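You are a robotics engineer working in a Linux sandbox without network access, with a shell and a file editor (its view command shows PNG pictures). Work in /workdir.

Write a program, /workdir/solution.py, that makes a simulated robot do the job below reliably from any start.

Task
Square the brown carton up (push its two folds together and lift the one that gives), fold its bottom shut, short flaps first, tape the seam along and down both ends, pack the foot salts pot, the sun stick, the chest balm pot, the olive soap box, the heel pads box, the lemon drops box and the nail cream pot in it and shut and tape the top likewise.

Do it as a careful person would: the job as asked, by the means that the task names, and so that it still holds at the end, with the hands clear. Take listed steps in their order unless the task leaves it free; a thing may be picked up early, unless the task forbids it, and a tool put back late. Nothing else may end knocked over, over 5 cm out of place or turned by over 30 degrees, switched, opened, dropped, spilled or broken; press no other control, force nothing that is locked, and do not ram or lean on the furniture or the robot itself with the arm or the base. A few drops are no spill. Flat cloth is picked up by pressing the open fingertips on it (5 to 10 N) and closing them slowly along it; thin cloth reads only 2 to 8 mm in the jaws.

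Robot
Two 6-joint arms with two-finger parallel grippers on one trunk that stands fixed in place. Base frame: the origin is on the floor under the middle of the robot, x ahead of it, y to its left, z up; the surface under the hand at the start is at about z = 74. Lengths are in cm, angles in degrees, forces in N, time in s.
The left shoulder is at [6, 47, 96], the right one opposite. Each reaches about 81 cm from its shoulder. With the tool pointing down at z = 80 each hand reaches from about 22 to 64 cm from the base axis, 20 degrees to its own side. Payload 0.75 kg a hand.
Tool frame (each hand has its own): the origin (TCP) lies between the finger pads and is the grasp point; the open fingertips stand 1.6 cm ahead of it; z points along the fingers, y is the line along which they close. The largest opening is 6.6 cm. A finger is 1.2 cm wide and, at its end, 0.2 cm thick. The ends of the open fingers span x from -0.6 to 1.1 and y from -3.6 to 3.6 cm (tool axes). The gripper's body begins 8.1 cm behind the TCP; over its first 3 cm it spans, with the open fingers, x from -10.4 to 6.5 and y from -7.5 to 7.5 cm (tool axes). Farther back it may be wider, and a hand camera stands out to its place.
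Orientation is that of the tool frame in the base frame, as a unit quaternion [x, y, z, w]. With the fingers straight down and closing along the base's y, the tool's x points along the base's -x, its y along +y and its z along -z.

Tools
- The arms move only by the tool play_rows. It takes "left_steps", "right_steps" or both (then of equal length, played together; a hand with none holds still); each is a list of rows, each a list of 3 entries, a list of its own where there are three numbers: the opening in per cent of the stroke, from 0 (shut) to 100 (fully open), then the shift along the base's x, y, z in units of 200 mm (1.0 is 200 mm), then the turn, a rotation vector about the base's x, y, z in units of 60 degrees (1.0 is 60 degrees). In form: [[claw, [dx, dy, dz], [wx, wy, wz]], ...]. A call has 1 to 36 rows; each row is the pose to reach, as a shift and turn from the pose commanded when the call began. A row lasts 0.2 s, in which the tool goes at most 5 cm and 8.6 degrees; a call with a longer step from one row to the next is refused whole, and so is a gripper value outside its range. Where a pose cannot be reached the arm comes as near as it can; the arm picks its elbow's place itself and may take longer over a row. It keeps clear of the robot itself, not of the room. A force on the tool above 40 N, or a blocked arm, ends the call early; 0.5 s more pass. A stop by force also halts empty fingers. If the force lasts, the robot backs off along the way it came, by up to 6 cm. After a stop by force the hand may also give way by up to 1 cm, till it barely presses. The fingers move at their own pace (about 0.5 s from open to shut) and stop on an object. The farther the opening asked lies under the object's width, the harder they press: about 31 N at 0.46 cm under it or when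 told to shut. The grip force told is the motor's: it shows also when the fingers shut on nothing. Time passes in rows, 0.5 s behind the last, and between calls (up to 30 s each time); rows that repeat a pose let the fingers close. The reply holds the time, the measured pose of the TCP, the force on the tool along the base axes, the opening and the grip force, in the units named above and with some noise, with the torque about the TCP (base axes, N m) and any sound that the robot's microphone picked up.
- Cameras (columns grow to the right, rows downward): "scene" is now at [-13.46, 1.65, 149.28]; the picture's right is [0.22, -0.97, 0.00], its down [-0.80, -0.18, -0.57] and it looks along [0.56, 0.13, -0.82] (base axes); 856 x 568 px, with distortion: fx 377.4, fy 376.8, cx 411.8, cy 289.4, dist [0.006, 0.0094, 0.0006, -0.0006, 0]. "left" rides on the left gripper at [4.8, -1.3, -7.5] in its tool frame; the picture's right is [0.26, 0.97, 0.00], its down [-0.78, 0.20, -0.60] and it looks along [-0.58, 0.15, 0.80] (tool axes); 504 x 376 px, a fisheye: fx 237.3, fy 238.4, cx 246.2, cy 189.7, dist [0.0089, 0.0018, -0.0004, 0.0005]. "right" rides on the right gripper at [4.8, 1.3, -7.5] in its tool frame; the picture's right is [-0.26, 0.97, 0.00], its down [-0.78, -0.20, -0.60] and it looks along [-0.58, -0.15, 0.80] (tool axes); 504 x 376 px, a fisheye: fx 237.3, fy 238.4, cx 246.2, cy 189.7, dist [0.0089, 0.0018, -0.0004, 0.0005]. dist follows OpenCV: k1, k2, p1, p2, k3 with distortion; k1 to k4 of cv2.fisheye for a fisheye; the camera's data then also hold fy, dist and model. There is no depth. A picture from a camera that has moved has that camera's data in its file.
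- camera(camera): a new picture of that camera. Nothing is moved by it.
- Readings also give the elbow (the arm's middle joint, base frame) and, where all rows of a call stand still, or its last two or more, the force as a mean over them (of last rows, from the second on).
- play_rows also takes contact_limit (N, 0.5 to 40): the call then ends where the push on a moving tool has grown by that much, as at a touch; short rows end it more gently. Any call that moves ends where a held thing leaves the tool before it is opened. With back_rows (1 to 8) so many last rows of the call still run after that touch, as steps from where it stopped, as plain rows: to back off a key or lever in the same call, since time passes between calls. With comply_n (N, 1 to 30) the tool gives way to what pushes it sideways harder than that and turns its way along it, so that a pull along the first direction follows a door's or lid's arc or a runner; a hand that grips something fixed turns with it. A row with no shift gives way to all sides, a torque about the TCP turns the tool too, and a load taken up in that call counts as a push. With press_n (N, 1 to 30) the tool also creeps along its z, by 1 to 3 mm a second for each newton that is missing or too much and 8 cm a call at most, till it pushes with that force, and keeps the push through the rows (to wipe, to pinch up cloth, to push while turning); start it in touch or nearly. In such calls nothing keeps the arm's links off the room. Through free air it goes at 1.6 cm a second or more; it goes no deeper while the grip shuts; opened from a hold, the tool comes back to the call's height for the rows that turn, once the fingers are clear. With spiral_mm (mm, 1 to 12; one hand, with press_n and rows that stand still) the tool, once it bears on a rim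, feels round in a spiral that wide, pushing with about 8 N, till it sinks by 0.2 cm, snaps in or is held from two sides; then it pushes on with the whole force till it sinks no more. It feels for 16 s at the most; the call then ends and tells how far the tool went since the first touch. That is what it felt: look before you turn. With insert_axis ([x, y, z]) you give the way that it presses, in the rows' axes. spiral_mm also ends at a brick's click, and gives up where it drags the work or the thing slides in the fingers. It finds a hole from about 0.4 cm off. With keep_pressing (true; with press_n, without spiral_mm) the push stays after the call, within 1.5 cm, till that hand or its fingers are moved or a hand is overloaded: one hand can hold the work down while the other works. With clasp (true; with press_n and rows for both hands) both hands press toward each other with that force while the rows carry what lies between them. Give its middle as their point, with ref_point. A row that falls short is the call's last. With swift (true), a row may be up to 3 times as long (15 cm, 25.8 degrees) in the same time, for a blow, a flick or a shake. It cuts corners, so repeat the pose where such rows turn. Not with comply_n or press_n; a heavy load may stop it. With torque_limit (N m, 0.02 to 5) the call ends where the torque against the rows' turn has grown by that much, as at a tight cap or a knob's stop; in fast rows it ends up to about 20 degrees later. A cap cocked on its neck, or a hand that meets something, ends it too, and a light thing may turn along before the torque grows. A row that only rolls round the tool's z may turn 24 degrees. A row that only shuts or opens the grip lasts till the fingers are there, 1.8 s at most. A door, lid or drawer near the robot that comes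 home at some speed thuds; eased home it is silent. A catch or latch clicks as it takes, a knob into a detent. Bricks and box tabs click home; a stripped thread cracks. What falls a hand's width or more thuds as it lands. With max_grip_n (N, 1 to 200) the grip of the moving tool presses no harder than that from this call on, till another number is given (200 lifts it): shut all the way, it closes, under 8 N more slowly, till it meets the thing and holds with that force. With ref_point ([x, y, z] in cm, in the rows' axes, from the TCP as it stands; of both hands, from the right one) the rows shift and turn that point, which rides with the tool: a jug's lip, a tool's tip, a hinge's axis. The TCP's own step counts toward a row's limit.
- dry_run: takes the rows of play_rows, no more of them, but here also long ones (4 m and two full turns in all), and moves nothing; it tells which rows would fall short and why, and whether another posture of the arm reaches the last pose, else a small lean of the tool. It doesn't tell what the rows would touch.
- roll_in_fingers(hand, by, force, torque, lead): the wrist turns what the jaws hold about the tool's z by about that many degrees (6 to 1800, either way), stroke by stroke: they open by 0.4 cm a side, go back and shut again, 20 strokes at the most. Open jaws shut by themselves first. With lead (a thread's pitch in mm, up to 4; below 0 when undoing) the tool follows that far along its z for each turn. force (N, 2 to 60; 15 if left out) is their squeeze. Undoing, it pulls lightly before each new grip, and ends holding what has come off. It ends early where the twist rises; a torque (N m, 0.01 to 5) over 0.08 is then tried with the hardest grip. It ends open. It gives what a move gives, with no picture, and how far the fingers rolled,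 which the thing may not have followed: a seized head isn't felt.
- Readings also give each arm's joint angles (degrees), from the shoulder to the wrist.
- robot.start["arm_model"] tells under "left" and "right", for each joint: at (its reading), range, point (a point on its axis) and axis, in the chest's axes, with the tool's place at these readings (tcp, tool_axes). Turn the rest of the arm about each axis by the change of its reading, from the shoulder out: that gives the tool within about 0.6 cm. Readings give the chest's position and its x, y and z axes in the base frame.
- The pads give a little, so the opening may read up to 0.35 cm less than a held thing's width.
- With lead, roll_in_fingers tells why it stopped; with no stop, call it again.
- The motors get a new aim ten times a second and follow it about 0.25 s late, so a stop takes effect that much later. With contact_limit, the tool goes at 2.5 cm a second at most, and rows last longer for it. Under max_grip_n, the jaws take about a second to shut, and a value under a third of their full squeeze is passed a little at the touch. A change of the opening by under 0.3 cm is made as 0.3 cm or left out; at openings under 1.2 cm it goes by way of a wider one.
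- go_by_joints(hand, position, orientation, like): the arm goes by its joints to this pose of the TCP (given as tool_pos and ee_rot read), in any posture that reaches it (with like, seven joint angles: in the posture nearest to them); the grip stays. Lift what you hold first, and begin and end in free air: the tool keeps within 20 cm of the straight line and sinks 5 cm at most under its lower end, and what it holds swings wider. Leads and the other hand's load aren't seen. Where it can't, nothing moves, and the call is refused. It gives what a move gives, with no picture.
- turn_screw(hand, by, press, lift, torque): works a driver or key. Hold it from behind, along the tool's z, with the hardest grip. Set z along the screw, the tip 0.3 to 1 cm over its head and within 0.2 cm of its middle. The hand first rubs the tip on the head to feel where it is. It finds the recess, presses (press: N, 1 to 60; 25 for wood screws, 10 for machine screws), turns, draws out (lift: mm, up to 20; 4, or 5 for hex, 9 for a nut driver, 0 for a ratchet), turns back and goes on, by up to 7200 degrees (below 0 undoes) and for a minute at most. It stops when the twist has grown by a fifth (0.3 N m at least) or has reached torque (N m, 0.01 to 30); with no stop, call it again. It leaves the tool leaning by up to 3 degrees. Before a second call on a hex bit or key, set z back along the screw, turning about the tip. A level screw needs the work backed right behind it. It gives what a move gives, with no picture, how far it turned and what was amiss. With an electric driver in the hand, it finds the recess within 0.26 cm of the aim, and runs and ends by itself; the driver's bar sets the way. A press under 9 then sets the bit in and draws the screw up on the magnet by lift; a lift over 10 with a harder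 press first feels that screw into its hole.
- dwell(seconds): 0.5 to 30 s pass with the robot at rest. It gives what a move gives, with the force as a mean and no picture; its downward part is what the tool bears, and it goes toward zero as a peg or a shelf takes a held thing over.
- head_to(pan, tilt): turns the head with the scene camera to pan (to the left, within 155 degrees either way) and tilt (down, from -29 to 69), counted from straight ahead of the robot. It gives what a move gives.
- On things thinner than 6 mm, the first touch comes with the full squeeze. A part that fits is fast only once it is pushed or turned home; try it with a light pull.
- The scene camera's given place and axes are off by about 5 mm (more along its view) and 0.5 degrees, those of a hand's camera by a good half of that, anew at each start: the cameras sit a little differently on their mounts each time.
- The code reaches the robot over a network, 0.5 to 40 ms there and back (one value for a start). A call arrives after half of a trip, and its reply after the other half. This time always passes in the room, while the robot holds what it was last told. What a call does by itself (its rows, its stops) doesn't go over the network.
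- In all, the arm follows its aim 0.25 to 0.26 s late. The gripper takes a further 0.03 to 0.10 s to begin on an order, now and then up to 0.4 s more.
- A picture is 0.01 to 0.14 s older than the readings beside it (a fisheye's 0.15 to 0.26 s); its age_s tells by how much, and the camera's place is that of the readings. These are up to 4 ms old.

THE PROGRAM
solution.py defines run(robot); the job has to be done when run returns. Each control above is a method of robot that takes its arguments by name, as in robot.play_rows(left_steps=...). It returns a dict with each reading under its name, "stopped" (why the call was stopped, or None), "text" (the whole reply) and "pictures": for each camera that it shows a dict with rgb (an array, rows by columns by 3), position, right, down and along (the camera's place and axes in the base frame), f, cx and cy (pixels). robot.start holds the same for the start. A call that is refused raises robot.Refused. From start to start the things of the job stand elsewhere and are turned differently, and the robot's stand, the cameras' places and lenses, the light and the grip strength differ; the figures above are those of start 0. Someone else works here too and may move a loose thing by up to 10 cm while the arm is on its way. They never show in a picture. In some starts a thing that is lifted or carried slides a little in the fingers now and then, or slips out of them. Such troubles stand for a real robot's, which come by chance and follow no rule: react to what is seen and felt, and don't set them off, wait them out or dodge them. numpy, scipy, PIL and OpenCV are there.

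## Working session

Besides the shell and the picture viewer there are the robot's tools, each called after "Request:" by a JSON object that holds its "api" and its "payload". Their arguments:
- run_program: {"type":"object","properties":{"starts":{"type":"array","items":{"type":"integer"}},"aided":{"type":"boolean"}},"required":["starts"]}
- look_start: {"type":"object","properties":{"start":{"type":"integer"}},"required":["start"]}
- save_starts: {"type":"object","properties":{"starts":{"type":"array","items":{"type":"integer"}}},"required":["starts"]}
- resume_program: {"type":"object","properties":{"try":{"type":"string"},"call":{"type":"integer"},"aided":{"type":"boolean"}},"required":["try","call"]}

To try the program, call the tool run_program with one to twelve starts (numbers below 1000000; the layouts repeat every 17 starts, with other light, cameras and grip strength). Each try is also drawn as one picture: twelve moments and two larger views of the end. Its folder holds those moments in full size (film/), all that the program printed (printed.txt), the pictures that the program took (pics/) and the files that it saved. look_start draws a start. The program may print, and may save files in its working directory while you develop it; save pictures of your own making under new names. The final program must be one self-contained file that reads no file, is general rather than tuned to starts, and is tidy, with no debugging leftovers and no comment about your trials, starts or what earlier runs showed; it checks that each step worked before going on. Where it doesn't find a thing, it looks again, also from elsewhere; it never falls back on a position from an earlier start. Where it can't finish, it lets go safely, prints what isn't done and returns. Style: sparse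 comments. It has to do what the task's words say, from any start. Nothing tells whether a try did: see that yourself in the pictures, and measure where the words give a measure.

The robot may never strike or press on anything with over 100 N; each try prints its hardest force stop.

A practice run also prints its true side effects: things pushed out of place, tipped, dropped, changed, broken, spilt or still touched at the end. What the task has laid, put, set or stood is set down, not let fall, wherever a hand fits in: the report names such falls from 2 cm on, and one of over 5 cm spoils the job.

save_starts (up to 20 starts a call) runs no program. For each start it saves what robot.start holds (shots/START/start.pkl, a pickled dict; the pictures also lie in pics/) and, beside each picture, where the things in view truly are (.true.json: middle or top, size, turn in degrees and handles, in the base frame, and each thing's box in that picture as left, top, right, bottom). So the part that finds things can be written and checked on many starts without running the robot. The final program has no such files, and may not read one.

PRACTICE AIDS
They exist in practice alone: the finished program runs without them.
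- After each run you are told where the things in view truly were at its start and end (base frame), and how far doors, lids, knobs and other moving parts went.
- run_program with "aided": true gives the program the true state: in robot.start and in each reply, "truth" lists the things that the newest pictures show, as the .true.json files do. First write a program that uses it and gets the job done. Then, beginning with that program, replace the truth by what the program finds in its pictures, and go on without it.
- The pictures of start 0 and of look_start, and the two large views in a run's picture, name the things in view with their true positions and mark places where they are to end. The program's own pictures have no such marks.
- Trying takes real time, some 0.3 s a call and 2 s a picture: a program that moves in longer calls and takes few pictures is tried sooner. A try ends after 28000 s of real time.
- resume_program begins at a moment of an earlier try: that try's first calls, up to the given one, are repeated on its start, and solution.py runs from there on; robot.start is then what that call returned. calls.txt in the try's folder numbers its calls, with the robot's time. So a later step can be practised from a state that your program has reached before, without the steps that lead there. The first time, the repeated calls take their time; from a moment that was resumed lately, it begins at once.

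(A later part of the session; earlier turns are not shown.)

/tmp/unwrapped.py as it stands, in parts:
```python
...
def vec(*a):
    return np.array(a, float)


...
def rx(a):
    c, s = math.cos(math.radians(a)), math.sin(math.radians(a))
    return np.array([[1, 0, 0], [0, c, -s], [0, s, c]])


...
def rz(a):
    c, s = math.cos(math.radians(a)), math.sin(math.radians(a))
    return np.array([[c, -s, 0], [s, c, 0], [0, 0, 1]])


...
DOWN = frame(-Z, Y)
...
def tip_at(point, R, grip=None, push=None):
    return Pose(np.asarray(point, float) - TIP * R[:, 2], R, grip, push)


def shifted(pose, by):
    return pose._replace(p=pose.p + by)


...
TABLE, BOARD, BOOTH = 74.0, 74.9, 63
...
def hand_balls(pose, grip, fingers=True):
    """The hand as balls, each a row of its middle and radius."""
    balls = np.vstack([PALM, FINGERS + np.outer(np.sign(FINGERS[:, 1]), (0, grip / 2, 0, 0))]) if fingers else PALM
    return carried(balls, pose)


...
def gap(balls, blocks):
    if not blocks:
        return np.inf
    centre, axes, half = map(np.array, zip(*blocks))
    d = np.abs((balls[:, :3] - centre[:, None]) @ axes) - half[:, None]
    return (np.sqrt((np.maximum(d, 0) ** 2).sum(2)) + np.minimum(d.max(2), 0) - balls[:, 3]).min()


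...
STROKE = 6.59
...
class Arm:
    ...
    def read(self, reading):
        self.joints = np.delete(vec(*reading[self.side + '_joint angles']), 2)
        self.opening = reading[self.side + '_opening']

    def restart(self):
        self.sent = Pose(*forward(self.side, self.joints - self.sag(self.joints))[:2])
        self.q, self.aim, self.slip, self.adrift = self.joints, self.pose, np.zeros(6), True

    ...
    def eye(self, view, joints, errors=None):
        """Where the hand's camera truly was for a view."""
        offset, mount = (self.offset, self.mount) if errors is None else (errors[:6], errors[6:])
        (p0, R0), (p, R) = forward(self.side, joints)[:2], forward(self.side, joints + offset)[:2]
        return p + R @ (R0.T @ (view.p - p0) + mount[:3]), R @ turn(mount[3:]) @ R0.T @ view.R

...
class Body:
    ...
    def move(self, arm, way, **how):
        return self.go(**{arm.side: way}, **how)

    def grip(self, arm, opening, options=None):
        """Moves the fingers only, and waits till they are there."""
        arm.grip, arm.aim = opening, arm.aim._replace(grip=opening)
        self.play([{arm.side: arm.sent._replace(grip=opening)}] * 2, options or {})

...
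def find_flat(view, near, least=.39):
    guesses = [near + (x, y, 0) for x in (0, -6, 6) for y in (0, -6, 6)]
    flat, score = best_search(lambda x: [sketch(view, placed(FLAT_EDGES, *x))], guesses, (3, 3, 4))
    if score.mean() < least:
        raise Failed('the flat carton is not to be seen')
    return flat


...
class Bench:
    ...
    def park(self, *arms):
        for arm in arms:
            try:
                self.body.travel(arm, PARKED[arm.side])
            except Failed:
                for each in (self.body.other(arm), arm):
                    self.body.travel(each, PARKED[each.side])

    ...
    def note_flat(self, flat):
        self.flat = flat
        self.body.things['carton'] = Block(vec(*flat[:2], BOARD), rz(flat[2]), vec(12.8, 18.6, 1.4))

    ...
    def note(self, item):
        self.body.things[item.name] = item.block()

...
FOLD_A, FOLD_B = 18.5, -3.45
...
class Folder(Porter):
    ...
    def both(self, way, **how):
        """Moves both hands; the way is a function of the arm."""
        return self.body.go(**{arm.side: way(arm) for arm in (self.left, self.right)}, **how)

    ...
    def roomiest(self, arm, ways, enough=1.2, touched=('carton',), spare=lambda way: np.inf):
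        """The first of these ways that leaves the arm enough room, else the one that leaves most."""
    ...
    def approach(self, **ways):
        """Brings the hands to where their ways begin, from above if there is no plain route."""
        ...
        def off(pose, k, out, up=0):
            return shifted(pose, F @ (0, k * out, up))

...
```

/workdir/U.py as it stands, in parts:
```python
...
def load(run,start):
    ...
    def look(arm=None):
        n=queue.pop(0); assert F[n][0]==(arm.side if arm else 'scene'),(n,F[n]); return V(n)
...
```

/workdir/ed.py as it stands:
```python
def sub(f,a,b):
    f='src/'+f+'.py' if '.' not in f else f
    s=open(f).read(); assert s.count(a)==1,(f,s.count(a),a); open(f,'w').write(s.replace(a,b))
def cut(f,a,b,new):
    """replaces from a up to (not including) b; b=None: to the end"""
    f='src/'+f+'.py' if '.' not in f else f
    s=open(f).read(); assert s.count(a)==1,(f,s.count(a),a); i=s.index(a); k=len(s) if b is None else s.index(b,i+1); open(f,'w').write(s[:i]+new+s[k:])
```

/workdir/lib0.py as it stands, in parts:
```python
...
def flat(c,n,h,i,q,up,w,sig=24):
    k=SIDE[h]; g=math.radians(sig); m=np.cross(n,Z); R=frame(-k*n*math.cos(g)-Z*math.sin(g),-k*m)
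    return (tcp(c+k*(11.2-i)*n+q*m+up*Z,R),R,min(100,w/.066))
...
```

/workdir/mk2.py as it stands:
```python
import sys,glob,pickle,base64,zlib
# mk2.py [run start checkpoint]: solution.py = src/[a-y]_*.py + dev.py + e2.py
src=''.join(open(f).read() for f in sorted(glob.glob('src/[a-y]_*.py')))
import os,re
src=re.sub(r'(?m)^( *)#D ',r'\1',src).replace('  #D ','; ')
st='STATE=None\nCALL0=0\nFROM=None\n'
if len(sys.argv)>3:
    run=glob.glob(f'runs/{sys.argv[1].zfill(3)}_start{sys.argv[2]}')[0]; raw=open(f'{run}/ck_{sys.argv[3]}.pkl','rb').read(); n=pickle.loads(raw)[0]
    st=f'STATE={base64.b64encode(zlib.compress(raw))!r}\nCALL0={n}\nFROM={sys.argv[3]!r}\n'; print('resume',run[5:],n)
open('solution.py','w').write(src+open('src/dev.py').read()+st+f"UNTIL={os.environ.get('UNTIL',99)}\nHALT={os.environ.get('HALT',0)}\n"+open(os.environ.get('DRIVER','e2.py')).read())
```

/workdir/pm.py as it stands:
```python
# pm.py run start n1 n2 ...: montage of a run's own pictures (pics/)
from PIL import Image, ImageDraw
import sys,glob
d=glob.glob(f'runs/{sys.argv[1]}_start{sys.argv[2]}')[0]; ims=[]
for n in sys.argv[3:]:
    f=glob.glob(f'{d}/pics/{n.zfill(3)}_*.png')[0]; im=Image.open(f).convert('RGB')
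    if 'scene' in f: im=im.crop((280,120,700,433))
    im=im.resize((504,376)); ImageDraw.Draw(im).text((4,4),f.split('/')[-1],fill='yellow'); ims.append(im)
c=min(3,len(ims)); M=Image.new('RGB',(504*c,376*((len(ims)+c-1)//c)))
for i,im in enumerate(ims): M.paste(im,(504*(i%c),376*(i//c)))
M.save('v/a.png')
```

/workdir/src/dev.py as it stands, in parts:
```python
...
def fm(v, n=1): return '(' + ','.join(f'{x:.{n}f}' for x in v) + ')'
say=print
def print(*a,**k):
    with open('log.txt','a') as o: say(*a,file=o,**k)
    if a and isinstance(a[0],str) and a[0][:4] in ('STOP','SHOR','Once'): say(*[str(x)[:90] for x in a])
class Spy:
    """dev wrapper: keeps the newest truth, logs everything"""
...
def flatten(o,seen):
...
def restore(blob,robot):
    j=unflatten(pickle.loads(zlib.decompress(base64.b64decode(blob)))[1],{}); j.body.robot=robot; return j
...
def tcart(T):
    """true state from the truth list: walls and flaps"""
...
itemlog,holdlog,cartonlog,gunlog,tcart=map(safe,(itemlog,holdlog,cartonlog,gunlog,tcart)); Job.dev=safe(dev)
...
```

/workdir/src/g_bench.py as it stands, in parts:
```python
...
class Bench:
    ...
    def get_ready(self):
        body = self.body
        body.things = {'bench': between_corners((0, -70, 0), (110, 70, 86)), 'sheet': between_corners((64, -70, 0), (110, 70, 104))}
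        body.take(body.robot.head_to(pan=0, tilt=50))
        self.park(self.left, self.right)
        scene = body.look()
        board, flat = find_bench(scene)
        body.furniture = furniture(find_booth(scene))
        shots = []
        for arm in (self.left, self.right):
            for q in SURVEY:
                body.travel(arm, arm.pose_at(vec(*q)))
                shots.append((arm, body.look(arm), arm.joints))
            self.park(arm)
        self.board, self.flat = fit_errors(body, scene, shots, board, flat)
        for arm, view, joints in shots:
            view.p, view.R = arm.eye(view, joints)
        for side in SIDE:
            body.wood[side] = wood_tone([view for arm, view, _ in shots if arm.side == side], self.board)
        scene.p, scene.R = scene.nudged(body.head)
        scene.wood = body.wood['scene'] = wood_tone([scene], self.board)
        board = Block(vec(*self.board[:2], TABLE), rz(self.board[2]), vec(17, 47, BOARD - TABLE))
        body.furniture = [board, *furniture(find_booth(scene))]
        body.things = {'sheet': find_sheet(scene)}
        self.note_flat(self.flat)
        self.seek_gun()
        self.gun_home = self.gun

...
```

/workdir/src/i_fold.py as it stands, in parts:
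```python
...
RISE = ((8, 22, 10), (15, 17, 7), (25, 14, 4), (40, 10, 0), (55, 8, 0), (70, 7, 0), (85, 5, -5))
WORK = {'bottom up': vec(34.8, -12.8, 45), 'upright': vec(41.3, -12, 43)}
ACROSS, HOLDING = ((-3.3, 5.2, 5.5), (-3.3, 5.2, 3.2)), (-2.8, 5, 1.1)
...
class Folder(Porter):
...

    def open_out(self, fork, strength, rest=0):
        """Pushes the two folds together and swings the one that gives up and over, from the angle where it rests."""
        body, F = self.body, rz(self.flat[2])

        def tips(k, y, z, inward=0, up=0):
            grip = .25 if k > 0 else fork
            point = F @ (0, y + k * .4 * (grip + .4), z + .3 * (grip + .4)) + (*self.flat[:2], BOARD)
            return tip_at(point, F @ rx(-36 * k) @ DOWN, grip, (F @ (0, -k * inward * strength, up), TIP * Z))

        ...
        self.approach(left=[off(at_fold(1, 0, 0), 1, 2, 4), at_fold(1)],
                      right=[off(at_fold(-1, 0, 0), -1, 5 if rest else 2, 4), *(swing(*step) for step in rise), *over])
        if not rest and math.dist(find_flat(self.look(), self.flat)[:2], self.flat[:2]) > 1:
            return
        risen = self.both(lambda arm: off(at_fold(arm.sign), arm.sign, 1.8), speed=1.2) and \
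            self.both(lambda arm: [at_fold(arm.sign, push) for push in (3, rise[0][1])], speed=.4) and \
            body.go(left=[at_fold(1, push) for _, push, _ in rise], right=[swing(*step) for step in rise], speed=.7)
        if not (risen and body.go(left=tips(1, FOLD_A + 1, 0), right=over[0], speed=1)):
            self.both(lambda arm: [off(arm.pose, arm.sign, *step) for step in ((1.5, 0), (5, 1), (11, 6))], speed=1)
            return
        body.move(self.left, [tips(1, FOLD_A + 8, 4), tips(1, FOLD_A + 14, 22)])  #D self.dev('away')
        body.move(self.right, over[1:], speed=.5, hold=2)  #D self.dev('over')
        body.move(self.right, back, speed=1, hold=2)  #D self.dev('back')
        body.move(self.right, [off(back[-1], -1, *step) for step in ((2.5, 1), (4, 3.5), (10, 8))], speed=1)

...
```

View /workdir/v/b.png

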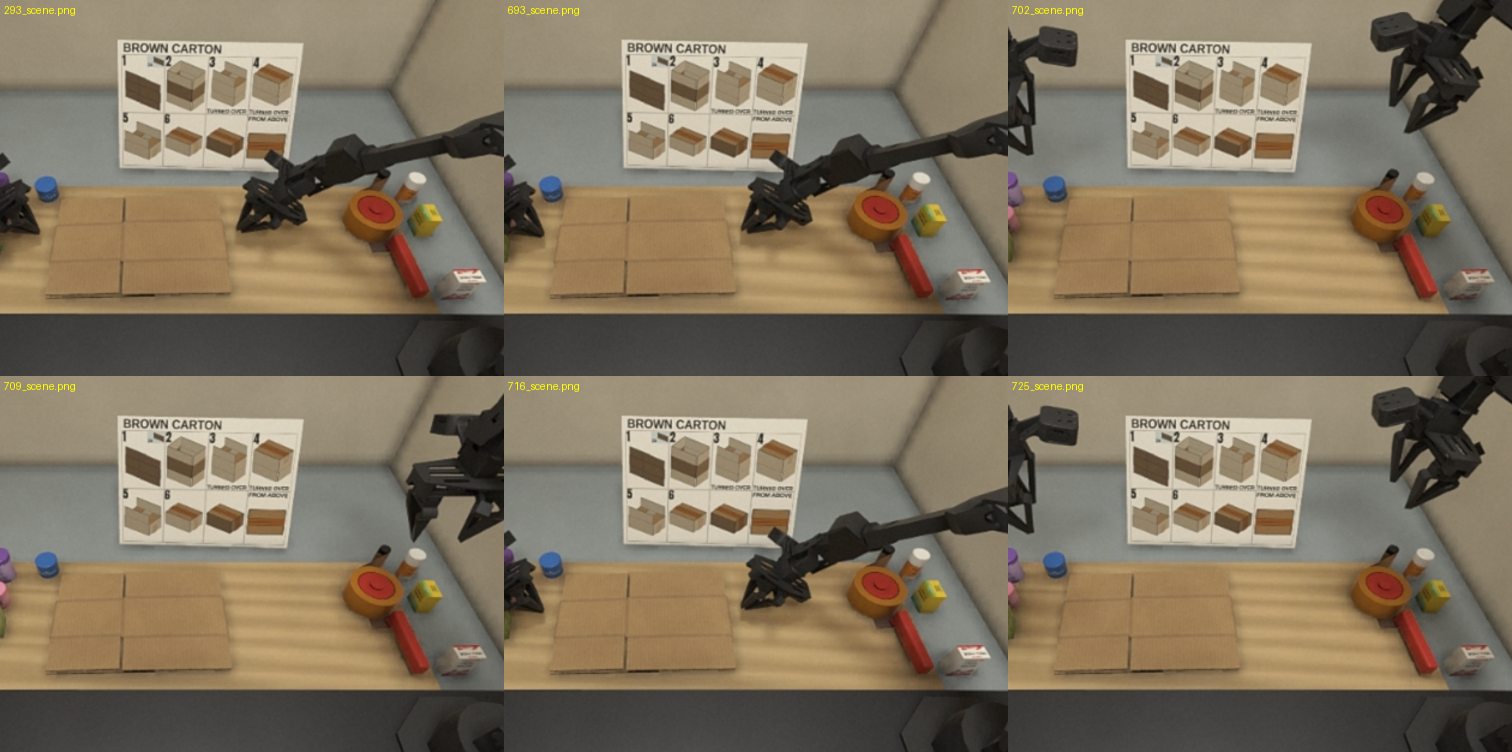

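```bash
cd /workdir; cat src/h_goods.py; sed -n 1,25p src/g_bench.py; grep -n "def leeway" -A14 src/*.py; grep -n "def tip_at" -A5 src/*.py; grep -n "def let_go" -A14 src/*.py; grep -n "def park" -A8 src/*.py
```

```text
# ---------------------------------------------------------------- moving the goods

Move = namedtuple('Move', 'worth arm hold put rise swing', defaults=(0,))
GENTLE, FIRM = {'max_grip_n': 12}, {'max_grip_n': 200}

# In the order of packing: the place across and along the carton, the hand's heading, and the turn of its grip.
PLACES = {'chest balm pot': (-4, .7, 145, 0), 'nail cream pot': (4.6, -.5, -21, 0),
          'lemon drops box': (-3.6, -6.4, 223, 90), 'heel pads box': (-3.9, 7.3, 131, 0),
          'foot salts pot': (3.4, -7.2, -48, 0), 'olive soap box': (2.8, 5.7, 75, 0), 'sun stick': (.1, -3, -90, 0)}
LEANING, OVER_THE_FLAPS = ry(-30) @ DOWN, 18


def packing_holds(item):
    end, spin = np.sign(item.axes[2, 2]), PLACES[item.name][3]
    turns = [ry(90 - 90 * end) @ rz(spin + more) @ LEANING for more in range(0, 360, 15 if item.round else 180)]
    return [tip_at(end * (item.size[2] / 2 - 1.4) * Z + R[:, 2], R, min(STROKE, item.width(R) + 3)) for R in turns]


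def held_at(item, hold, swing=0):
    """The tool's pose for a hold. Fingers that are swung a little aslant turn the item as they shut."""
    return hold._replace(p=item.centre + item.axes @ hold.p, R=rz(swing) @ item.axes @ hold.R)


def pick_way(pick):
    z = pick.R[:, 2]
    return [shifted(pick, -8 * z), pick, shifted(pick, 5 * unit(2 * Z - z))]


class Porter(Bench):
    def leeway(self, arm, way, blocks, least=.2):
        """The room that the arm has along a way, in cm; its joints' room counts too."""
        for q in sorted(arm.postures(way[1], 3), key=room, reverse=True):
            if gap(padded(arm.balls(q, way[1].grip)), blocks) < least:
                break
            (before, a), (after, b) = arm.follow(q, way[:1]), arm.follow(q, way[2:])
            if min(a, b) > 3:
                return min(a / 6, b / 6, gap(padded(np.vstack([arm.balls(p, way[1].grip) for p in before + after])), blocks))
        return -1

    def picks(self, item, arm, swing):
        """The best way to take an item at each pitch and depth, with its worth."""
        blocks, found = self.body.obstacles(item.name), []
        for pitch, worth, holds in item.holds():
            options = []
            for hold in holds:
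                pick = held_at(item, hold, swing)
                if pick.R[2, 2] < -.05 and abs(pick.R[2, 1]) < .6:
                    leeway = self.leeway(arm, pick_way(pick), blocks)
                    if leeway > .2:
                        options.append((worth + min(leeway, 1.5) + min(hold.grip - item.width(hold.R), 2.5) / 2 - 2 * abs(pick.R[2, 1])
                                        - np.abs(arm.posture(pick, arm.q) - arm.q).max() / 600, pitch, hold))
            found += sorted(options, key=lambda option: -option[0])[:1]
        return sorted(found, key=lambda option: -option[0])

    def put_at(self, item, hold, R, place, loose=1.8):
        """The tool's pose that sets an item down there, with the tool turned so."""
        axes = R @ hold.R.T
        centre = vec(*place, self.floor(vec(*place, 0)) + np.abs(axes[2]) @ item.size / 2)
        return Pose(centre + axes @ hold.p, R, min(STROKE, item.width(hold.R) + loose))

    def is_stored(self, item):
        x, y, _ = item.centre
        aside = abs(y - self.board[1]) > 39 or (y - self.board[1] > 33 and abs(x - self.board[0]) > 9.5)
        return item.tilt < 1 and aside and math.hypot(x - 6, abs(y) - 47) < 52

    def free_places(self, item, arm, xs, ys):
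        others = [block for name, block in self.body.things.items() if name != item.name]
        places = [rz(self.board[2])[:2, :2] @ (x, y * arm.sign) + self.board[:2] for y in ys for x in xs]
        return [place for place in places if 25 < place[0] < 54 and gap(vec((*place, 77, 5)), others) > 0]

    def packing_hold(self, item):
        """The right hand's best hold on a standing item that lets it go into the carton, if there is one."""
        blocks, best, most = self.body.obstacles(item.name), None, .5
        for hold in packing_holds(item) if item.tilt < 1 else ():
            leeway = self.leeway(self.right, pick_way(held_at(item, hold)), blocks, most)
            if most < min(leeway, 2):
                best, most = hold, min(leeway, 2)
        return best

    def plan_move(self, item, stands, swing):
        """Stands the item at one of an arm's stands, handy for packing if it can; else puts it by to take it anew."""
        moves, blocks = [], self.body.obstacles(item.name)
        for arm in (self.left, self.right):
            if item.centre[1] * arm.sign < -14:
                continue
            spare = self.free_places(item, arm, (6, 9, 3, 12, 0, -8, -11), (26, 29, 32, 23, 36, 40, 52))
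            ends = [(0, 0, stands(arm)), (180, .3, stands(arm)), (90, 5, spare), (-90, 5, spare)]
            ends += [(0, 2.5, spare), (180, 2.8, spare)] * (item.tilt > 1)
            for (worth, pitch, hold), (quarter, cost, places) in itertools.product(self.picks(item, arm, swing), ends):
                lean, worth = wrap(pitch - quarter), worth - cost - .5 * (arm is self.right)
                for place, heading in itertools.product(places, (0, 180, 90, -90, 45, -45, 135, -135)):
                    if abs(lean) > 75 or any(move.worth >= worth for move in moves):
                        break
                    put = self.put_at(item, hold, rz(heading) @ ry(lean) @ DOWN, place)
                    if self.leeway(arm, [shifted(put, 7 * Z), put], blocks, .5) > .5:
                        handy = quarter % 180 or place[1] > 20 or self.packing_hold(item.held(put, hold))
                        moves.append(Move(worth - 1.5 * (not handy), arm, hold, put, 7, swing))
        return max(moves, key=lambda move: move.worth, default=None)

    def carrying(self, arm):
        return len(arm.holds) > 0 and arm.opening > arm.span - .7

    def take(self, item, move):
        body, arm, hold = self.body, move.arm, move.hold
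        planned = held_at(item, hold, move.swing)
        body.travel(arm, pick_way(planned)[0], pick_way(planned)[1:])
        body.settle(arm)
        if not item.track(self.look(arm)):
            raise Failed(f'the {item.name} is not where it was')
        above, pick, lifted = pick_way(held_at(item, hold, move.swing))
        if not body.move(arm, [between(above, pick, .4), pick], speed=1, options=GENTLE):
            raise Failed(f'the hand met something at the {item.name}')
        if math.dist(arm.pose.p, pick.p) < 1.5:
            body.settle(arm, within=.3)
        body.grip(arm, 0)
        if abs(arm.opening - item.width(hold.R)) > .8:
            raise Failed(f'the hand missed the {item.name}')
        del body.things[item.name]
        arm.span, arm.holds = arm.opening, carried(item.balls(), Pose(-hold.p @ hold.R, hold.R.T))
        body.move(arm, lifted._replace(grip=0), speed=2)

    def bring(self, item, move):
        """Carries the item to above its place; returns the hand's view there and the hold that it shows."""
        body, arm = self.body, move.arm
        for again in (True, True, False):
            try:
                if self.carrying(arm):
                    body.travel(arm, shifted(move.put, move.rise * Z)._replace(grip=0), [move.put])
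                break
            except Failed:
                if not again:
                    raise
        if not self.carrying(arm):
            raise Failed(f'the {item.name} slipped')
        view = self.look(arm)
        hold = item.hold_seen(view, arm.pose, move.hold)  #D holdlog(self, item, arm, move.hold, hold)
        return view, hold

    def set_down(self, item, move, hold, put):
        """Lowers the item to its place and opens the fingers; they stay just above it."""
        body, arm = self.body, move.arm
        lowered = body.move(arm, shifted(put, 1.6 * Z)._replace(grip=0), speed=1)
        if not (lowered and math.dist(arm.pose.p, arm.aim.p) < 1.5 and self.carrying(arm)):
            body.move(arm, shifted(put, move.rise * Z)._replace(grip=0), speed=2)
            raise Failed(f'the {item.name} met something on its way down')
        body.settle(arm, within=.3)
        body.move(arm, shifted(put, -.15 * Z)._replace(grip=0), speed=.5, hold=1)
        body.grip(arm, put.grip)
        arm.empty()
        vars(item).update(vars(item.held(put, hold)))
        self.note(item)
        body.move(arm, [shifted(put, 2 * Z), shifted(put, 7 * Z)], speed=2)

    @contextlib.contextmanager
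    def holding(self, item, move):
        """Takes an item. After a mishap the hand puts it back if it can, and the goods are looked over."""
        self.park(self.body.other(move.arm))
        try:
            self.take(item, move)
            yield
        except Failed:
            with contextlib.suppress(Failed):
                if self.carrying(move.arm):
                    _, pick, lifted = pick_way(held_at(item, move.hold, move.swing)._replace(grip=0))
                    self.body.travel(move.arm, lifted, [pick])
                    self.body.move(move.arm, shifted(pick, .3 * Z), speed=1)
            item.lose(move.arm.tip if len(move.arm.holds) else item.centre)
            self.let_go(move.arm)
            self.take_stock()
            raise

    def shift(self, item, stands):
        move = next(filter(None, (self.plan_move(item, stands, swing) for swing in (0, 10, -10, 18, -18))), None)
        if move is None:
            item.lose(item.centre)
            raise Failed(f'no hand can take the {item.name}')
        with self.holding(item, move):
            hold, planned = self.bring(item, move)[1], item.held(move.put, move.hold)
            R = planned.axes @ hold.R
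            way = [move.arm.aim, self.put_at(item, hold, R, planned.centre[:2])]
            if self.leeway(move.arm, way, self.body.obstacles(), 0) <= 0:
                R = move.put.R
            self.set_down(item, move, hold, self.put_at(item, hold, R, planned.centre[:2]))

    def let_go(self, arm):
        """Backs off after a mishap. What is still held is lowered till it stands."""
        body = self.body
        if self.carrying(arm):
            drop = min(gap(carried(arm.holds, arm.pose), body.furniture[:2]), 30)
            body.move(arm, shifted(arm.pose, -drop * Z), speed=.5, options={'contact_limit': 8})
        body.move(arm, arm.aim._replace(grip=STROKE, push=None))
        arm.empty()
        for back in pick_way(arm.aim)[::-2]:
            if arm.follow(arm.q, [back])[1] > 0 and body.move(arm, back, speed=2):
                break

    def persevere(self, item, done, step, tries=6):
        """Takes steps with an item till it is done; says whether it is."""
        for _ in range(tries):
            try:
                if not item.known:
                    self.find(item)
                if not done(item):
                    step(item)
                if done(item):
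                    return True
            except Failed as trouble:
                print(f'Once more: {trouble}.')
        return False

    def store(self, item):
        self.shift(item, lambda arm: self.free_places(item, arm, range(13, -17, -2), (42, 51.5)) +
                   self.free_places(item, arm, (13, 11, -11, -13), (34.5,)))

    def clear_bench(self):
        """Stands all the goods out of the carton's way."""
        for look in (True, True, False):
            if look:
                self.take_stock()
            farthest_first = sorted(self.items, key=lambda item: -item.centre[0] if item.views else 0)
            left = [item for item in farthest_first if not self.persevere(item, self.is_stored, self.store, 4)]
        if left:
            raise Failed(f'the {left[0].name} could not be cleared out of the way')


# ---------------------------------------------------------------- the bench and what stands on it

PARKED = {side: Pose(vec(31, 41 * k, 108), DOWN, STROKE) for side, k in SIDE.items()}


class Bench:
    """Knows where things are, and looks for them."""

    def __init__(self, robot):
        self.body = Body(robot)
        self.left, self.right = self.body.left, self.body.right
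        self.items = goods()
        self.board = self.flat = self.gun = self.gun_home = self.carton = None
        self.gun_views, self.gun_hold, self.steepest, self.strips = (), gun_hold(DROOP), 68, []

    def park(self, *arms):
        for arm in arms:
            try:
                self.body.travel(arm, PARKED[arm.side])
            except Failed:
                for each in (self.body.other(arm), arm):
                    self.body.travel(each, PARKED[each.side])

src/h_goods.py:32:    def leeway(self, arm, way, blocks, least=.2):
src/h_goods.py-33-        """The room that the arm has along a way, in cm; its joints' room counts too."""
src/h_goods.py-34-        for q in sorted(arm.postures(way[1], 3), key=room, reverse=True):
src/h_goods.py-35-            if gap(padded(arm.balls(q, way[1].grip)), blocks) < least:
src/h_goods.py-36-                break
src/h_goods.py-37-            (before, a), (after, b) = arm.follow(q, way[:1]), arm.follow(q, way[2:])
src/h_goods.py-38-            if min(a, b) > 3:
src/h_goods.py-39-                return min(a / 6, b / 6, gap(padded(np.vstack([arm.balls(p, way[1].grip) for p in before + after])), blocks))
src/h_goods.py-40-        return -1
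src/h_goods.py-41-
src/h_goods.py-42-    def picks(self, item, arm, swing):
src/h_goods.py-43-        """The best way to take an item at each pitch and depth, with its worth."""
src/h_goods.py-44-        blocks, found = self.body.obstacles(item.name), []
src/h_goods.py-45-        for pitch, worth, holds in item.holds():
src/h_goods.py-46-            options = []
--
src/k_turn.py:46:        def leeway(goal):
src/k_turn.py-47-            return min(1, *(self.leeway(self.body.arms[side], way, blocks, -.5) for side, way in ways_to(goal).items()))
src/k_turn.py-48-
src/k_turn.py-49-        goal = max(goals, key=leeway)
src/k_turn.py-50-        if leeway(goal) <= -.5:
src/k_turn.py-51-            raise Failed('the arms have no room to move the carton')
src/k_turn.py-52-        ways = ways_to(goal)
src/k_turn.py-53-        self.approach(**ways)
src/k_turn.py-54-        self.follow(ways, slice(1, 2), speed=2)
src/k_turn.py-55-        if not (self.follow(ways, slice(2, 5), speed=.7, hold=1) and self.clasped()):
src/k_turn.py-56-            self.follow(ways, slice(3, None, -1), speed=1.5)
src/k_turn.py-57-            raise Failed('the hands missed the corners of the carton')
src/k_turn.py-58-        #D self.dev('clasp')
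src/k_turn.py-59-        reached = 5
src/k_turn.py-60-        for _ in range(4):
src/a_geom.py:93:def tip_at(point, R, grip=None, push=None):
src/a_geom.py-94-    return Pose(np.asarray(point, float) - TIP * R[:, 2], R, grip, push)
src/a_geom.py-95-
src/a_geom.py-96-
src/a_geom.py-97-def shifted(pose, by):
src/a_geom.py-98-    return pose._replace(p=pose.p + by)
src/h_goods.py:187:    def let_go(self, arm):
src/h_goods.py-188-        """Backs off after a mishap. What is still held is lowered till it stands."""
src/h_goods.py-189-        body = self.body
src/h_goods.py-190-        if self.carrying(arm):
src/h_goods.py-191-            drop = min(gap(carried(arm.holds, arm.pose), body.furniture[:2]), 30)
src/h_goods.py-192-            body.move(arm, shifted(arm.pose, -drop * Z), speed=.5, options={'contact_limit': 8})
src/h_goods.py-193-        body.move(arm, arm.aim._replace(grip=STROKE, push=None))
src/h_goods.py-194-        arm.empty()
src/h_goods.py-195-        for back in pick_way(arm.aim)[::-2]:
src/h_goods.py-196-            if arm.follow(arm.q, [back])[1] > 0 and body.move(arm, back, speed=2):
src/h_goods.py-197-                break
src/h_goods.py-198-
src/h_goods.py-199-    def persevere(self, item, done, step, tries=6):
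src/h_goods.py-200-        """Takes steps with an item till it is done; says whether it is."""
src/h_goods.py-201-        for _ in range(tries):
src/g_bench.py:18:    def park(self, *arms):
src/g_bench.py-19-        for arm in arms:
src/g_bench.py-20-            try:
src/g_bench.py-21-                self.body.travel(arm, PARKED[arm.side])
src/g_bench.py-22-            except Failed:
src/g_bench.py-23-                for each in (self.body.other(arm), arm):
src/g_bench.py-24-                    self.body.travel(each, PARKED[each.side])
src/g_bench.py-25-
src/g_bench.py-26-    def get_ready(self):
```

```bash
cd /workdir; cat > c95.py <<'E'
from U import *
j,V=load(158,70); j.body.robot=None
print(j.flat, j.board, j.left.offset, j.right.offset)
f=find_flat(V(262),j.flat); print(f); j.note_flat(f); print(find_flat(V(302),f))
j.stage=2; j.v2=1
for n in (236,238): pickle.dump((n,flatten(j,set())),open(f'runs/158_start70/ck_u{n}.pkl','wb'))
E
python c95.py
cat > e7.py <<'E'
def run(robot):
    global JOB
    robot=Spy(robot); j=restore(STATE,robot); JOB=j; b=j.body
    say(robot.start['text'][:1200])
    for a in (j.left,j.right): a.read(robot.start); a.grip=a.opening; a.bias=np.zeros(6); a.restart()
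    j.left.grip=.25; j.right.grip=1.15
    F=rz(j.flat[2]); P={a.side:a.pose for a in (j.left,j.right)}
    def show(tag):
        robot.camera(camera='left'); robot.camera(camera='scene')
        say(tag,*[f"{a.side[0]} tip{fm((a.tip-(*j.flat[:2],BOARD))@F,2)} o{a.opening} F{robot.last[a.side+'_ft_force']}" for a in (j.left,j.right)],tcart(robot.T))
    show('start')
    say({n:t.get('centre') for n,t in robot.T.items() if 'pot' in n or 'box' in n or 'stick' in n})
    for out,up in ((1.5,0),(5,1),(11,6)):
        j.both(lambda a: shifted(P[a.side],F@(0,a.sign*out,up)),speed=1); show(str(out))
E
DRIVER=e7.py python mk2.py 158 70 u238
```

```text
   [2.43] [1.31] (30.0,-47.5,77.3) [np.float64(4.26), np.float64(3.93), np.float64(4.22), np.float64(3.93)]
  outline (42.6,-44.4,-0.0) 28.462912095335938
  outline (42.2,-44.0,-0.3,0.7,2.0,0.1) 28.34544906009951
logger gunseen AttributeError("'Fake' object has no attribute 'T'")
[37.11 -6.53  0.77] [37.07 -6.43  0.59] [-1.07 -0.23  0.46  1.58  2.27 -1.04] [ 2.95  0.26  0.13 -7.76 -0.44  1.22]
[37.08 -6.5   0.74]
[37.29  4.56  1.82]
resume 158_start70 238
```

Request:
{"api": "resume_program", "payload": {"try": "158_start70", "call": 238, "aided": true}}

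```text
start 70: the program ran to its end; ended at 352 s after 11 calls; force stops 1, the hardest at 40 N; side effects: none; picture: runs/159_start70/film.png
truly, at the start (base frame, cm): foot salts pot middle [58.5, 2.2, 77.9], turned 83.0 degrees; brown carton inside top [33.0, 1.0, 82.7], turned -90.0 degrees; sun stick middle [53.9, -34.2, 78.8], turned -14.0 degrees; chest balm pot middle [51.5, 26.4, 77.0], turned 97.0 degrees; olive soap box middle [30.3, 26.1, 78.6], turned 143.0 degrees; heel pads box middle [57.8, -24.8, 77.2], turned -108.0 degrees; lemon drops box middle [27.2, -32.7, 77.9], turned -98.0 degrees; nail cream pot middle [37.4, 28.8, 77.4], turned -21.0 degrees; brown carton back wall middle [37.5, -14.0, 76.0], turned to 178.0 degrees (shut 90.0, open 0.0); brown carton back bottom flap middle [28.6, -14.0, 76.0], turned to 0.0 degrees (shut 90.0, open 0.0); packing board middle [37.5, -6.5, 74.4], turned -90.0 degrees; brown carton back top flap middle [46.4, -14.0, 76.0], turned to 0.0 degrees (shut 90.0, open 0.0); brown carton left bottom flap middle [29.0, 4.5, 75.7], turned to 0.0 degrees (shut 90.0, open 0.0); brown carton left wall middle [37.5, 4.5, 75.7], turned to 2.0 degrees (shut 90.0, open 0.0); brown carton front bottom flap middle [28.6, 1.0, 75.1], turned to 0.0 degrees (shut 90.0, open 0.0); brown carton left top flap middle [46.0, 4.5, 75.7], turned to 0.0 degrees (shut 90.0, open 0.0)
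truly, at the end (base frame, cm): brown carton middle [37.8, 12.4, 75.1], turned -89.0 degrees; foot salts pot middle [49.8, 36.0, 78.6], turned 68.0 degrees; brown carton inside top [33.4, 12.3, 82.7], turned -89.0 degrees; sun stick middle [50.9, -57.3, 77.9], turned -89.0 degrees; chest balm pot middle [51.5, 26.4, 77.0], turned 97.0 degrees; olive soap box middle [34.4, 35.4, 78.6], turned 179.0 degrees; heel pads box middle [26.5, -57.6, 77.5], turned 92.0 degrees; lemon drops box middle [42.3, -57.6, 77.0], turned 180.0 degrees; nail cream pot middle [42.2, 35.3, 77.4], turned 114.0 degrees; brown carton left wall middle [37.8, 15.9, 75.7], turned to 2.0 degrees (shut 90.0, open 0.0); red tape gun middle [39.4, -47.3, 77.8], turned 2.0 degrees; brown carton left top flap middle [46.3, 16.1, 75.7], turned to 0.1 degrees (shut 90.0, open 0.0); brown carton left bottom flap middle [29.3, 15.8, 75.7], turned to 0.1 degrees (shut 90.0, open 0.0); brown carton front top flap middle [46.7, 12.6, 75.1], turned to 0.0 degrees (shut 90.0, open 0.0); brown carton front bottom flap middle [29.0, 12.2, 75.1], turned to 0.1 degrees (shut 90.0, open 0.0); brown carton back wall middle [38.1, -2.6, 76.0], turned to 178.0 degrees (shut 90.0, open 0.0)
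truly, parts that move: brown carton back wall turns from 90 (shut) to 0 (open) degrees: 178 at the start, 178 to 178 on the way, 178 at the end; brown carton back bottom flap turns from 90 (shut) to 0 (open) degrees: 0 at the start, 0 to 0 on the way, 0 at the end; brown carton back top flap turns from 90 (shut) to 0 (open) degrees: 0 at the start, 0 to 0 on the way, 0 at the end; brown carton left bottom flap turns from 90 (shut) to 0 (open) degrees: 0 at the start, 0 to 0.1 on the way, 0.1 at the end; brown carton left wall turns from 90 (shut) to 0 (open) degrees: 2 at the start, 2 to 2 on the way, 2 at the end; brown carton front bottom flap turns from 90 (shut) to 0 (open) degrees: 0 at the start, 0 to 0.2 on the way, 0.1 at the end; brown carton left top flap turns from 90 (shut) to 0 (open) degrees: 0 at the start, 0 to 0.1 on the way, 0.1 at the end; brown carton front top flap turns from 90 (shut) to 0 (open) degrees: 0 at the start, 0 to 0.1 on the way, 0 at the end
time_s: 347.8
left_tool_pos: [37.04, 13.12, 76.08]
left_ee_rot: [0.008, 0.954, -0.298, 0.017]
left_ft_force: [-4.6, 8.0, 7.6]
left_wrist_torque: [0.03, 0.03, -0.26]
left_opening: 0.0
left_grip_force: 0.0
left_joint angles: [36.4, 33.7, 0.0, 113.4, 71.9, 27.8, -28.8]
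left_elbow: [23.4, 34.19, 117.7]
right_tool_pos: [39.91, -26.96, 77.52]
right_ee_rot: [0.063, 0.939, 0.336, 0.022]
right_ft_force: [-0.7, -6.5, 5.2]
right_wrist_torque: [-0.16, 0.1, 0.14]
right_opening: 1.01
right_grip_force: 0.0
right_joint angles: [13.0, 28.2, 0.0, 124.6, 75.3, 37.9, -45.7]
right_elbow: [24.9, -42.59, 119.6]
left joints allow a turn about the tool's z of: [140.0, -200.0]
right joints allow a turn about the tool's z of: [220.0, -130.0]
chest position: [-0.02, -0.02, 96.0]
chest axes: [[1.0, 0.0, 0.0002], [0.0, 1.0, 0.0], [-0.0002, 0.0, 1.0]]
head pan, tilt: [0.1, 50.0]
stops so far: 1, the hardest at 40 N
stopped in row 10 (left hand): the force on the tool passed its limit at 40 N (the readings are from after the stop); the commanded pose is now the measured one
start l tip(0.04,18.90,0.19) o0.0 F[-4.6, 8.0, 7.6] r tip(0.25,-18.85,0.29) o1.01 F[-0.7, -6.5, 5.2] a=2 fb=0 lb=-0 C[37.4, 1.3, 75.1] y-90.0 t0
{'foot salts pot': [49.8, 36.0, 78.6], 'sun stick': [50.9, -57.3, 77.9], 'chest balm pot': [51.5, 26.4, 77.0], 'olive soap box': [34.4, 35.4, 78.6], 'heel pads box': [26.5, -57.6, 77.5], 'lemon drops box': [42.3, -57.6, 77.0], 'nail cream pot': [42.2, 35.3, 77.4]}
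1.5 l tip(0.00,20.07,0.20) o0.1 F[5.4, -5.9, -3.9] r tip(0.10,-19.94,0.31) o1.14 F[4.6, 3.5, -3.1] a=2 bb=0 fb=0 lb=-0 C[37.6, 2.3, 75.1] y-89.0 t0
5 l tip(0.17,23.98,0.73) o0.14 F[5.3, -4.2, -7.0] r tip(-0.09,-23.68,1.20) o1.2 F[4.7, 1.8, -5.8] a=2 fb=0 lb=-0 C[37.8, 6.3, 75.4] y-89.0 t2
11 l tip(0.20,30.12,5.94) o0.14 F[5.6, -2.9, -6.5] r tip(0.18,-29.76,6.05) o1.2 F[0.1, 0.9, -5.3] a=2 fb=0 lb=0 C[37.8, 12.4, 75.1] y-89.0 t0
```

```bash
cd /workdir; ls runs/159_start70/pics | grep png | tr '\n' ' '; cat > c96.py <<'E'
from U import *
j,V=load(158,70); j.flat=vec(37.29,4.56,1.82); F=rz(j.flat[2])
T={'foot salts pot': [49.8, 36.0, 78.6], 'chest balm pot': [51.5, 26.4, 77.0], 'olive soap box': [34.4, 35.4, 78.6], 'nail cream pot': [42.2, 35.3, 77.4]}
for it in j.items:
    if it.name in T: it.centre=vec(*T[it.name]); it.axes=np.eye(3); it.known=True; j.note(it)
for y in (4.56,2,0,-2,-4,-6.5):
  out=[]
  for o,up in ((2,4),(1.8,0),(0,0),(5,1),(8,4),(11,6)):
    P=tip_at(F@(0,FOLD_A+o+.26,up+.2)+(j.flat[0],y,BOARD),F@rx(-36)@DOWN,.25)
    out.append(min((round(gap(hand_balls(P,.25),[j.body.things[n]]),1),n[:4]) for n in T))
  print(y,out)
E
python c96.py; python pm.py 159 70 $(ls runs/159_start70/pics | grep png | grep -v ^000 | tail -8 | head -6| cut -d_ -f1)
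```

```text
275_left.png 276_scene.png 278_left.png 279_scene.png 281_left.png 282_scene.png 284_left.png 285_scene.png 4.56 [(np.float64(0.9), 'oliv'), (np.float64(-2.1), 'oliv'), (np.float64(-2.1), 'oliv'), (np.float64(-0.7), 'oliv'), (np.float64(-1.2), 'oliv'), (np.float64(-1.0), 'oliv')]
2 [(np.float64(0.9), 'oliv'), (np.float64(-1.4), 'oliv'), (np.float64(0.4), 'oliv'), (np.float64(-1.4), 'oliv'), (np.float64(-0.3), 'oliv'), (np.float64(-0.0), 'oliv')]
0 [(np.float64(1.6), 'oliv'), (np.float64(0.6), 'oliv'), (np.float64(2.4), 'oliv'), (np.float64(-2.1), 'oliv'), (np.float64(1.1), 'oliv'), (np.float64(0.9), 'oliv')]
-2 [(np.float64(3.1), 'oliv'), (np.float64(2.6), 'oliv'), (np.float64(4.4), 'oliv'), (np.float64(-0.6), 'oliv'), (np.float64(0.9), 'oliv'), (np.float64(1.9), 'oliv')]
-4 [(np.float64(4.8), 'oliv'), (np.float64(4.6), 'oliv'), (np.float64(5.9), 'ches'), (np.float64(1.4), 'oliv'), (np.float64(0.9), 'oliv'), (np.float64(2.9), 'oliv')]
-6.5 [(np.float64(7.2), 'oliv'), (np.float64(6.0), 'ches'), (np.float64(6.5), 'ches'), (np.float64(3.9), 'oliv'), (np.float64(1.9), 'oliv'), (np.float64(2.9), 'oliv')]
```

View /workdir/v/a.png

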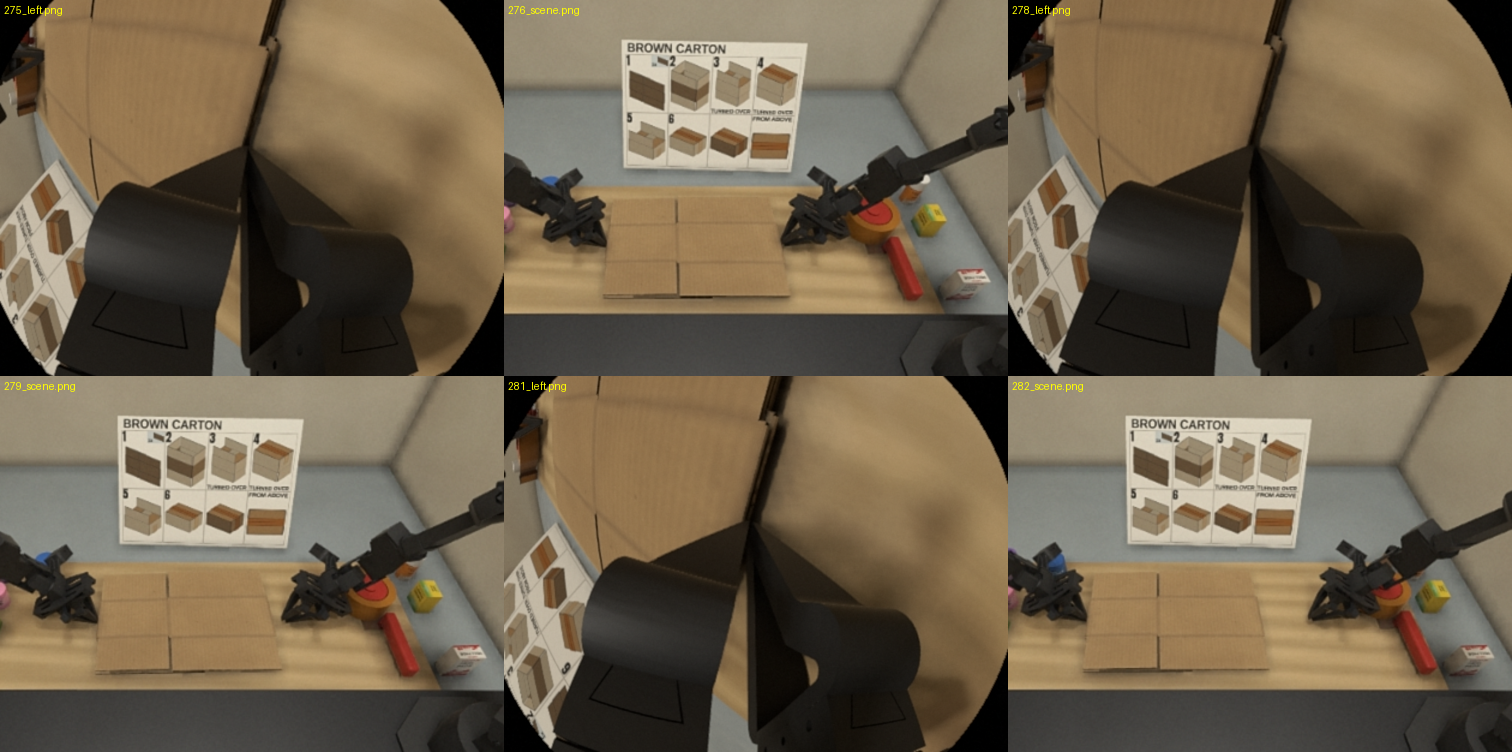

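```bash
cd /workdir; grep -n "def padded" -B22 -A6 src/b_space.py; cat src/l_pack.py; python - <<'E'
import json,glob
for s in range(17):
    T={t['name']:t for t in json.load(open(f'/workdir/shots/{s}/pics/000_scene.true.json'))} if glob.glob(f'/workdir/shots/{s}/pics/000_scene.true.json') else None
    if T: print(s,T['packing board']['centre'],T['packing board']['yaw'],T['brown carton back wall']['centre'])
E
```

```text
15-def between_corners(low, high):
16-    return Block((vec(*low) + high) / 2, np.eye(3), (vec(*high) - low) / 2)
17-
18-
19-def furniture(middle):
20-    """Table, platform, the arms' feet and the booth's walls, for a booth round that y."""
21-    return [between_corners(*corners) for corners in (
22-        ((-50, -99, 0), (120, 99, TABLE)), ((-50, -99, 0), (18.8, 99, 83.3)),
23-        ((0, 40, 0), (13, 54, 99)), ((0, -54, 0), (13, -40, 99)),
24-        ((-50, middle + BOOTH - .5, 0), (120, 150, 200)), ((-50, -150, 0), (120, middle - BOOTH + .5, 200)))]
25-
26-
27-def hand_balls(pose, grip, fingers=True):
28-    """The hand as balls, each a row of its middle and radius."""
29-    balls = np.vstack([PALM, FINGERS + np.outer(np.sign(FINGERS[:, 1]), (0, grip / 2, 0, 0))]) if fingers else PALM
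30-    return carried(balls, pose)
31-
32-
33-def carried(balls, pose):
34-    return np.column_stack([pose.p + balls[:, :3] @ pose.R.T, balls[:, 3]])
35-
36-
37:def padded(balls):
38-    """All but the fingers keep some more distance."""
39-    return balls + np.outer(balls[:, 3] > 1.45, (0, 0, 0, .7))
40-
41-
42-def gap(balls, blocks):
43-    if not blocks:


# ---------------------------------------------------------------- packing

class Packer(Turner):
    def place_in_carton(self, item, hold, planned):
        """The tool's pose that stands the item at its place; it was to be held as planned, and is held so."""
        u, v, heading, _ = PLACES[item.name]
        R = self.carton.R @ rz(heading) @ LEANING @ planned.R.T @ hold.R
        return self.put_at(item, hold, R, (self.carton.centre + self.carton.R @ (u, v, 0))[:2], 1.1)

    def hand_over(self, item):
        """Stands the item where the right hand can take it for packing."""
        between_arms = [vec(max(26, self.board[0] - 13) + x, y) for x, y in ((0, 9), (0, 11), (2, 11), (0, 7))]
        right = self.free_places(item, self.right, (-8, -11, 6, 9, 3, 12), (26, 29, 23))
        self.shift(item, lambda arm: between_arms if arm is self.left else right)

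    def put_in(self, item, planned):
        body, arm = self.body, self.right
        move = Move(0, arm, planned, self.place_in_carton(item, planned, planned), OVER_THE_FLAPS)
        with self.holding(item, move):
            view, hold = self.bring(item, move)
            views = [self.look(), view]
            for view in views:
                view.hide(item.held(arm.pose, hold).block())
            self.note_carton(self.carton.fitted(views, (1, 1, 2, 0, 2, 1, 2, 1), reach=12)[0])  #D cartonlog(self, self.carton, 0, views)
            put = self.place_in_carton(item, hold, planned)
            body.move(arm, [shifted(put, up * Z)._replace(grip=0) for up in (OVER_THE_FLAPS, 10)], speed=2)
            body.settle(arm)
            self.set_down(item, move, hold, put)
        item.track(self.look(arm))
        body.move(arm, shifted(put, 15 * Z))

    def is_packed(self, item):
        highest = (item.centre + item.corners @ item.axes.T)[:, 2].max()
        return self.carton.encloses(item.centre) and highest < self.carton.top[2]

    def pack(self, item):
        hold = self.packing_hold(item)
        if hold is None:
            self.hand_over(item)
        else:
            self.put_in(item, hold)

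    def pack_all(self):
        self.put_in_place()
        self.set_long_flaps(46, 35, 70)
        for item in sorted(self.items, key=lambda item: list(PLACES).index(item.name)):
            if not self.persevere(item, self.is_packed, self.pack):
                raise Failed(f'the {item.name} could not be packed')
        for item in self.items:
            del self.body.things[item.name]Traceback (most recent call last):
  File "<stdin>", line 3, in <module>
TypeError: string indices must be integers, not 'str'
```

```bash
cd /workdir; sed -n 1,14p src/b_space.py; cat > p.py <<'E'
from ed import *
sub('i_fold',"""            self.both(lambda arm: [off(arm.pose, arm.sign, *step) for step in ((1.5, 0), (5, 1), (11, 6))], speed=1)
""","""            self.both(lambda arm: [off(arm.pose, arm.sign, *step) for step in OFF_THE_FOLDS[arm.side]], speed=1)
            body.grip(self.left, STROKE)
""")
sub('i_fold',"""WORK = {""","""OFF_THE_FOLDS = {'left': ((1, 0), (1, 3), (1, 8)), 'right': ((1.5, 0), (5, 1), (11, 6))}
WORK = {""")
sub('i_fold',"""    def open_out(self""","""    def centre_flat(self):
        \"\"\"Finds the flat carton. If it has strayed, a hand pushes it back to where there is room at both folds.\"\"\"
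        for tries_left in (2, 1, 0):
            self.park(self.left, self.right)
            self.note_flat(find_flat(self.look(), self.flat))
            F, stray = rz(self.flat[2]), (self.flat - self.board)[1]
            if abs(stray) < 4 or not tries_left:
                return
            arm = self.left if stray > 0 else self.right
            middle, end = vec(*self.flat[:2], BOARD), .8 - abs(stray)
            ways = [[tip_at(middle + F @ (0, arm.sign * (FOLD_A + out), up), F @ rx(lean * arm.sign) @ rz(heading) @ DOWN, STROKE)
                     for out, up in ((2.2, 9), (2.2, 1), (end, 1), (end + 1, 9))]
                    for lean in (0, 15, 30) for heading in (90, -90)]
            way = self.roomiest(arm, ways, .8)
            self.approach(**{arm.side: way})
            self.body.move(arm, [shifted(pose, -1.2 * Z) for pose in way[1:3]], speed=1)
            self.body.move(arm, shifted(arm.pose, way[3].p - way[2].p), speed=2)

    def open_out(self""")
sub('i_fold',"""                self.park(self.left, self.right)
                self.note_flat(find_flat(self.look(), self.flat))
                self.open_out(fork, strength)""","""                self.centre_flat()
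                self.open_out(fork, strength)""")
E
python p.py; cat > c95.py <<'E'
from U import *
j,V=load(158,70); r=j.body.robot; j.body.robot=None
T={'foot salts pot': [49.8, 36.0, 78.6], 'sun stick': [50.9, -57.3, 77.9], 'chest balm pot': [51.5, 26.4, 77.0], 'olive soap box': [34.4, 35.4, 78.6], 'heel pads box': [26.5, -57.6, 77.5], 'lemon drops box': [42.3, -57.6, 77.0], 'nail cream pot': [42.2, 35.3, 77.4]}
for it in j.items: it.centre=vec(*T[it.name])+(-.4,0,0); it.axes=rz({'heel':92,'lemo':180,'oliv':179}.get(it.name[:4],0)); it.known=True; j.note(it)
j.note_flat(find_flat(V(262),j.flat)); j.stage=2; j.v2=1
for n in (236,238): pickle.dump((n,flatten(j,set())),open(f'runs/158_start70/ck_u{n}.pkl','wb'))
j.body.robot=r
import L
for y in (4.56,8,-1,-12,-17):
    n=[0]
    def ff(v,near): n[0]+=1; return vec(37.3,y if n[0]==1 else -6,1.8)
    j.centre_flat.__func__.__globals__['find_flat']=ff; j.look=lambda *a:None
    try: j.centre_flat(); print(y,'ok')
    except Failed as e: print(y,e)
E
python c95.py
```

```text
# ---------------------------------------------------------------- clearance

TABLE, BOARD, BOOTH = 74.0, 74.9, 63
Block = namedtuple('Block', 'centre axes half')
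CUBE = np.array(list(itertools.product((-1, 1), repeat=3)))
PALM = np.array([(x, y, -9.6, 1.5) for x in (-1, 1) for y in np.linspace(-5.8, 5.8, 6)] +
                [(3, 0, -9.6, 1.6), (5.1, 0, -8.4, 1.9), (-5, 0, -13.5, 1.6), (-8.4, 0, -12, 2.5), (-10, 0, -13.3, 2.5),
                 (0, 0, -13, 3.2), (0, 0, -16.5, 3.4), (0, 0, -20, 3.8)])
FINGERS = np.array([(x * (.5 + .13 * d), y * (.1 + .2 * d), TIP - d, .1 + .2 * d)
                    for d in (.1, 1, 2, 3.2, 4.6, 6.4) for y in (1, -1) for x in (1, -1)])


4.56 ok
8 ok
-1 ok
-12 ok
-17 ok
```

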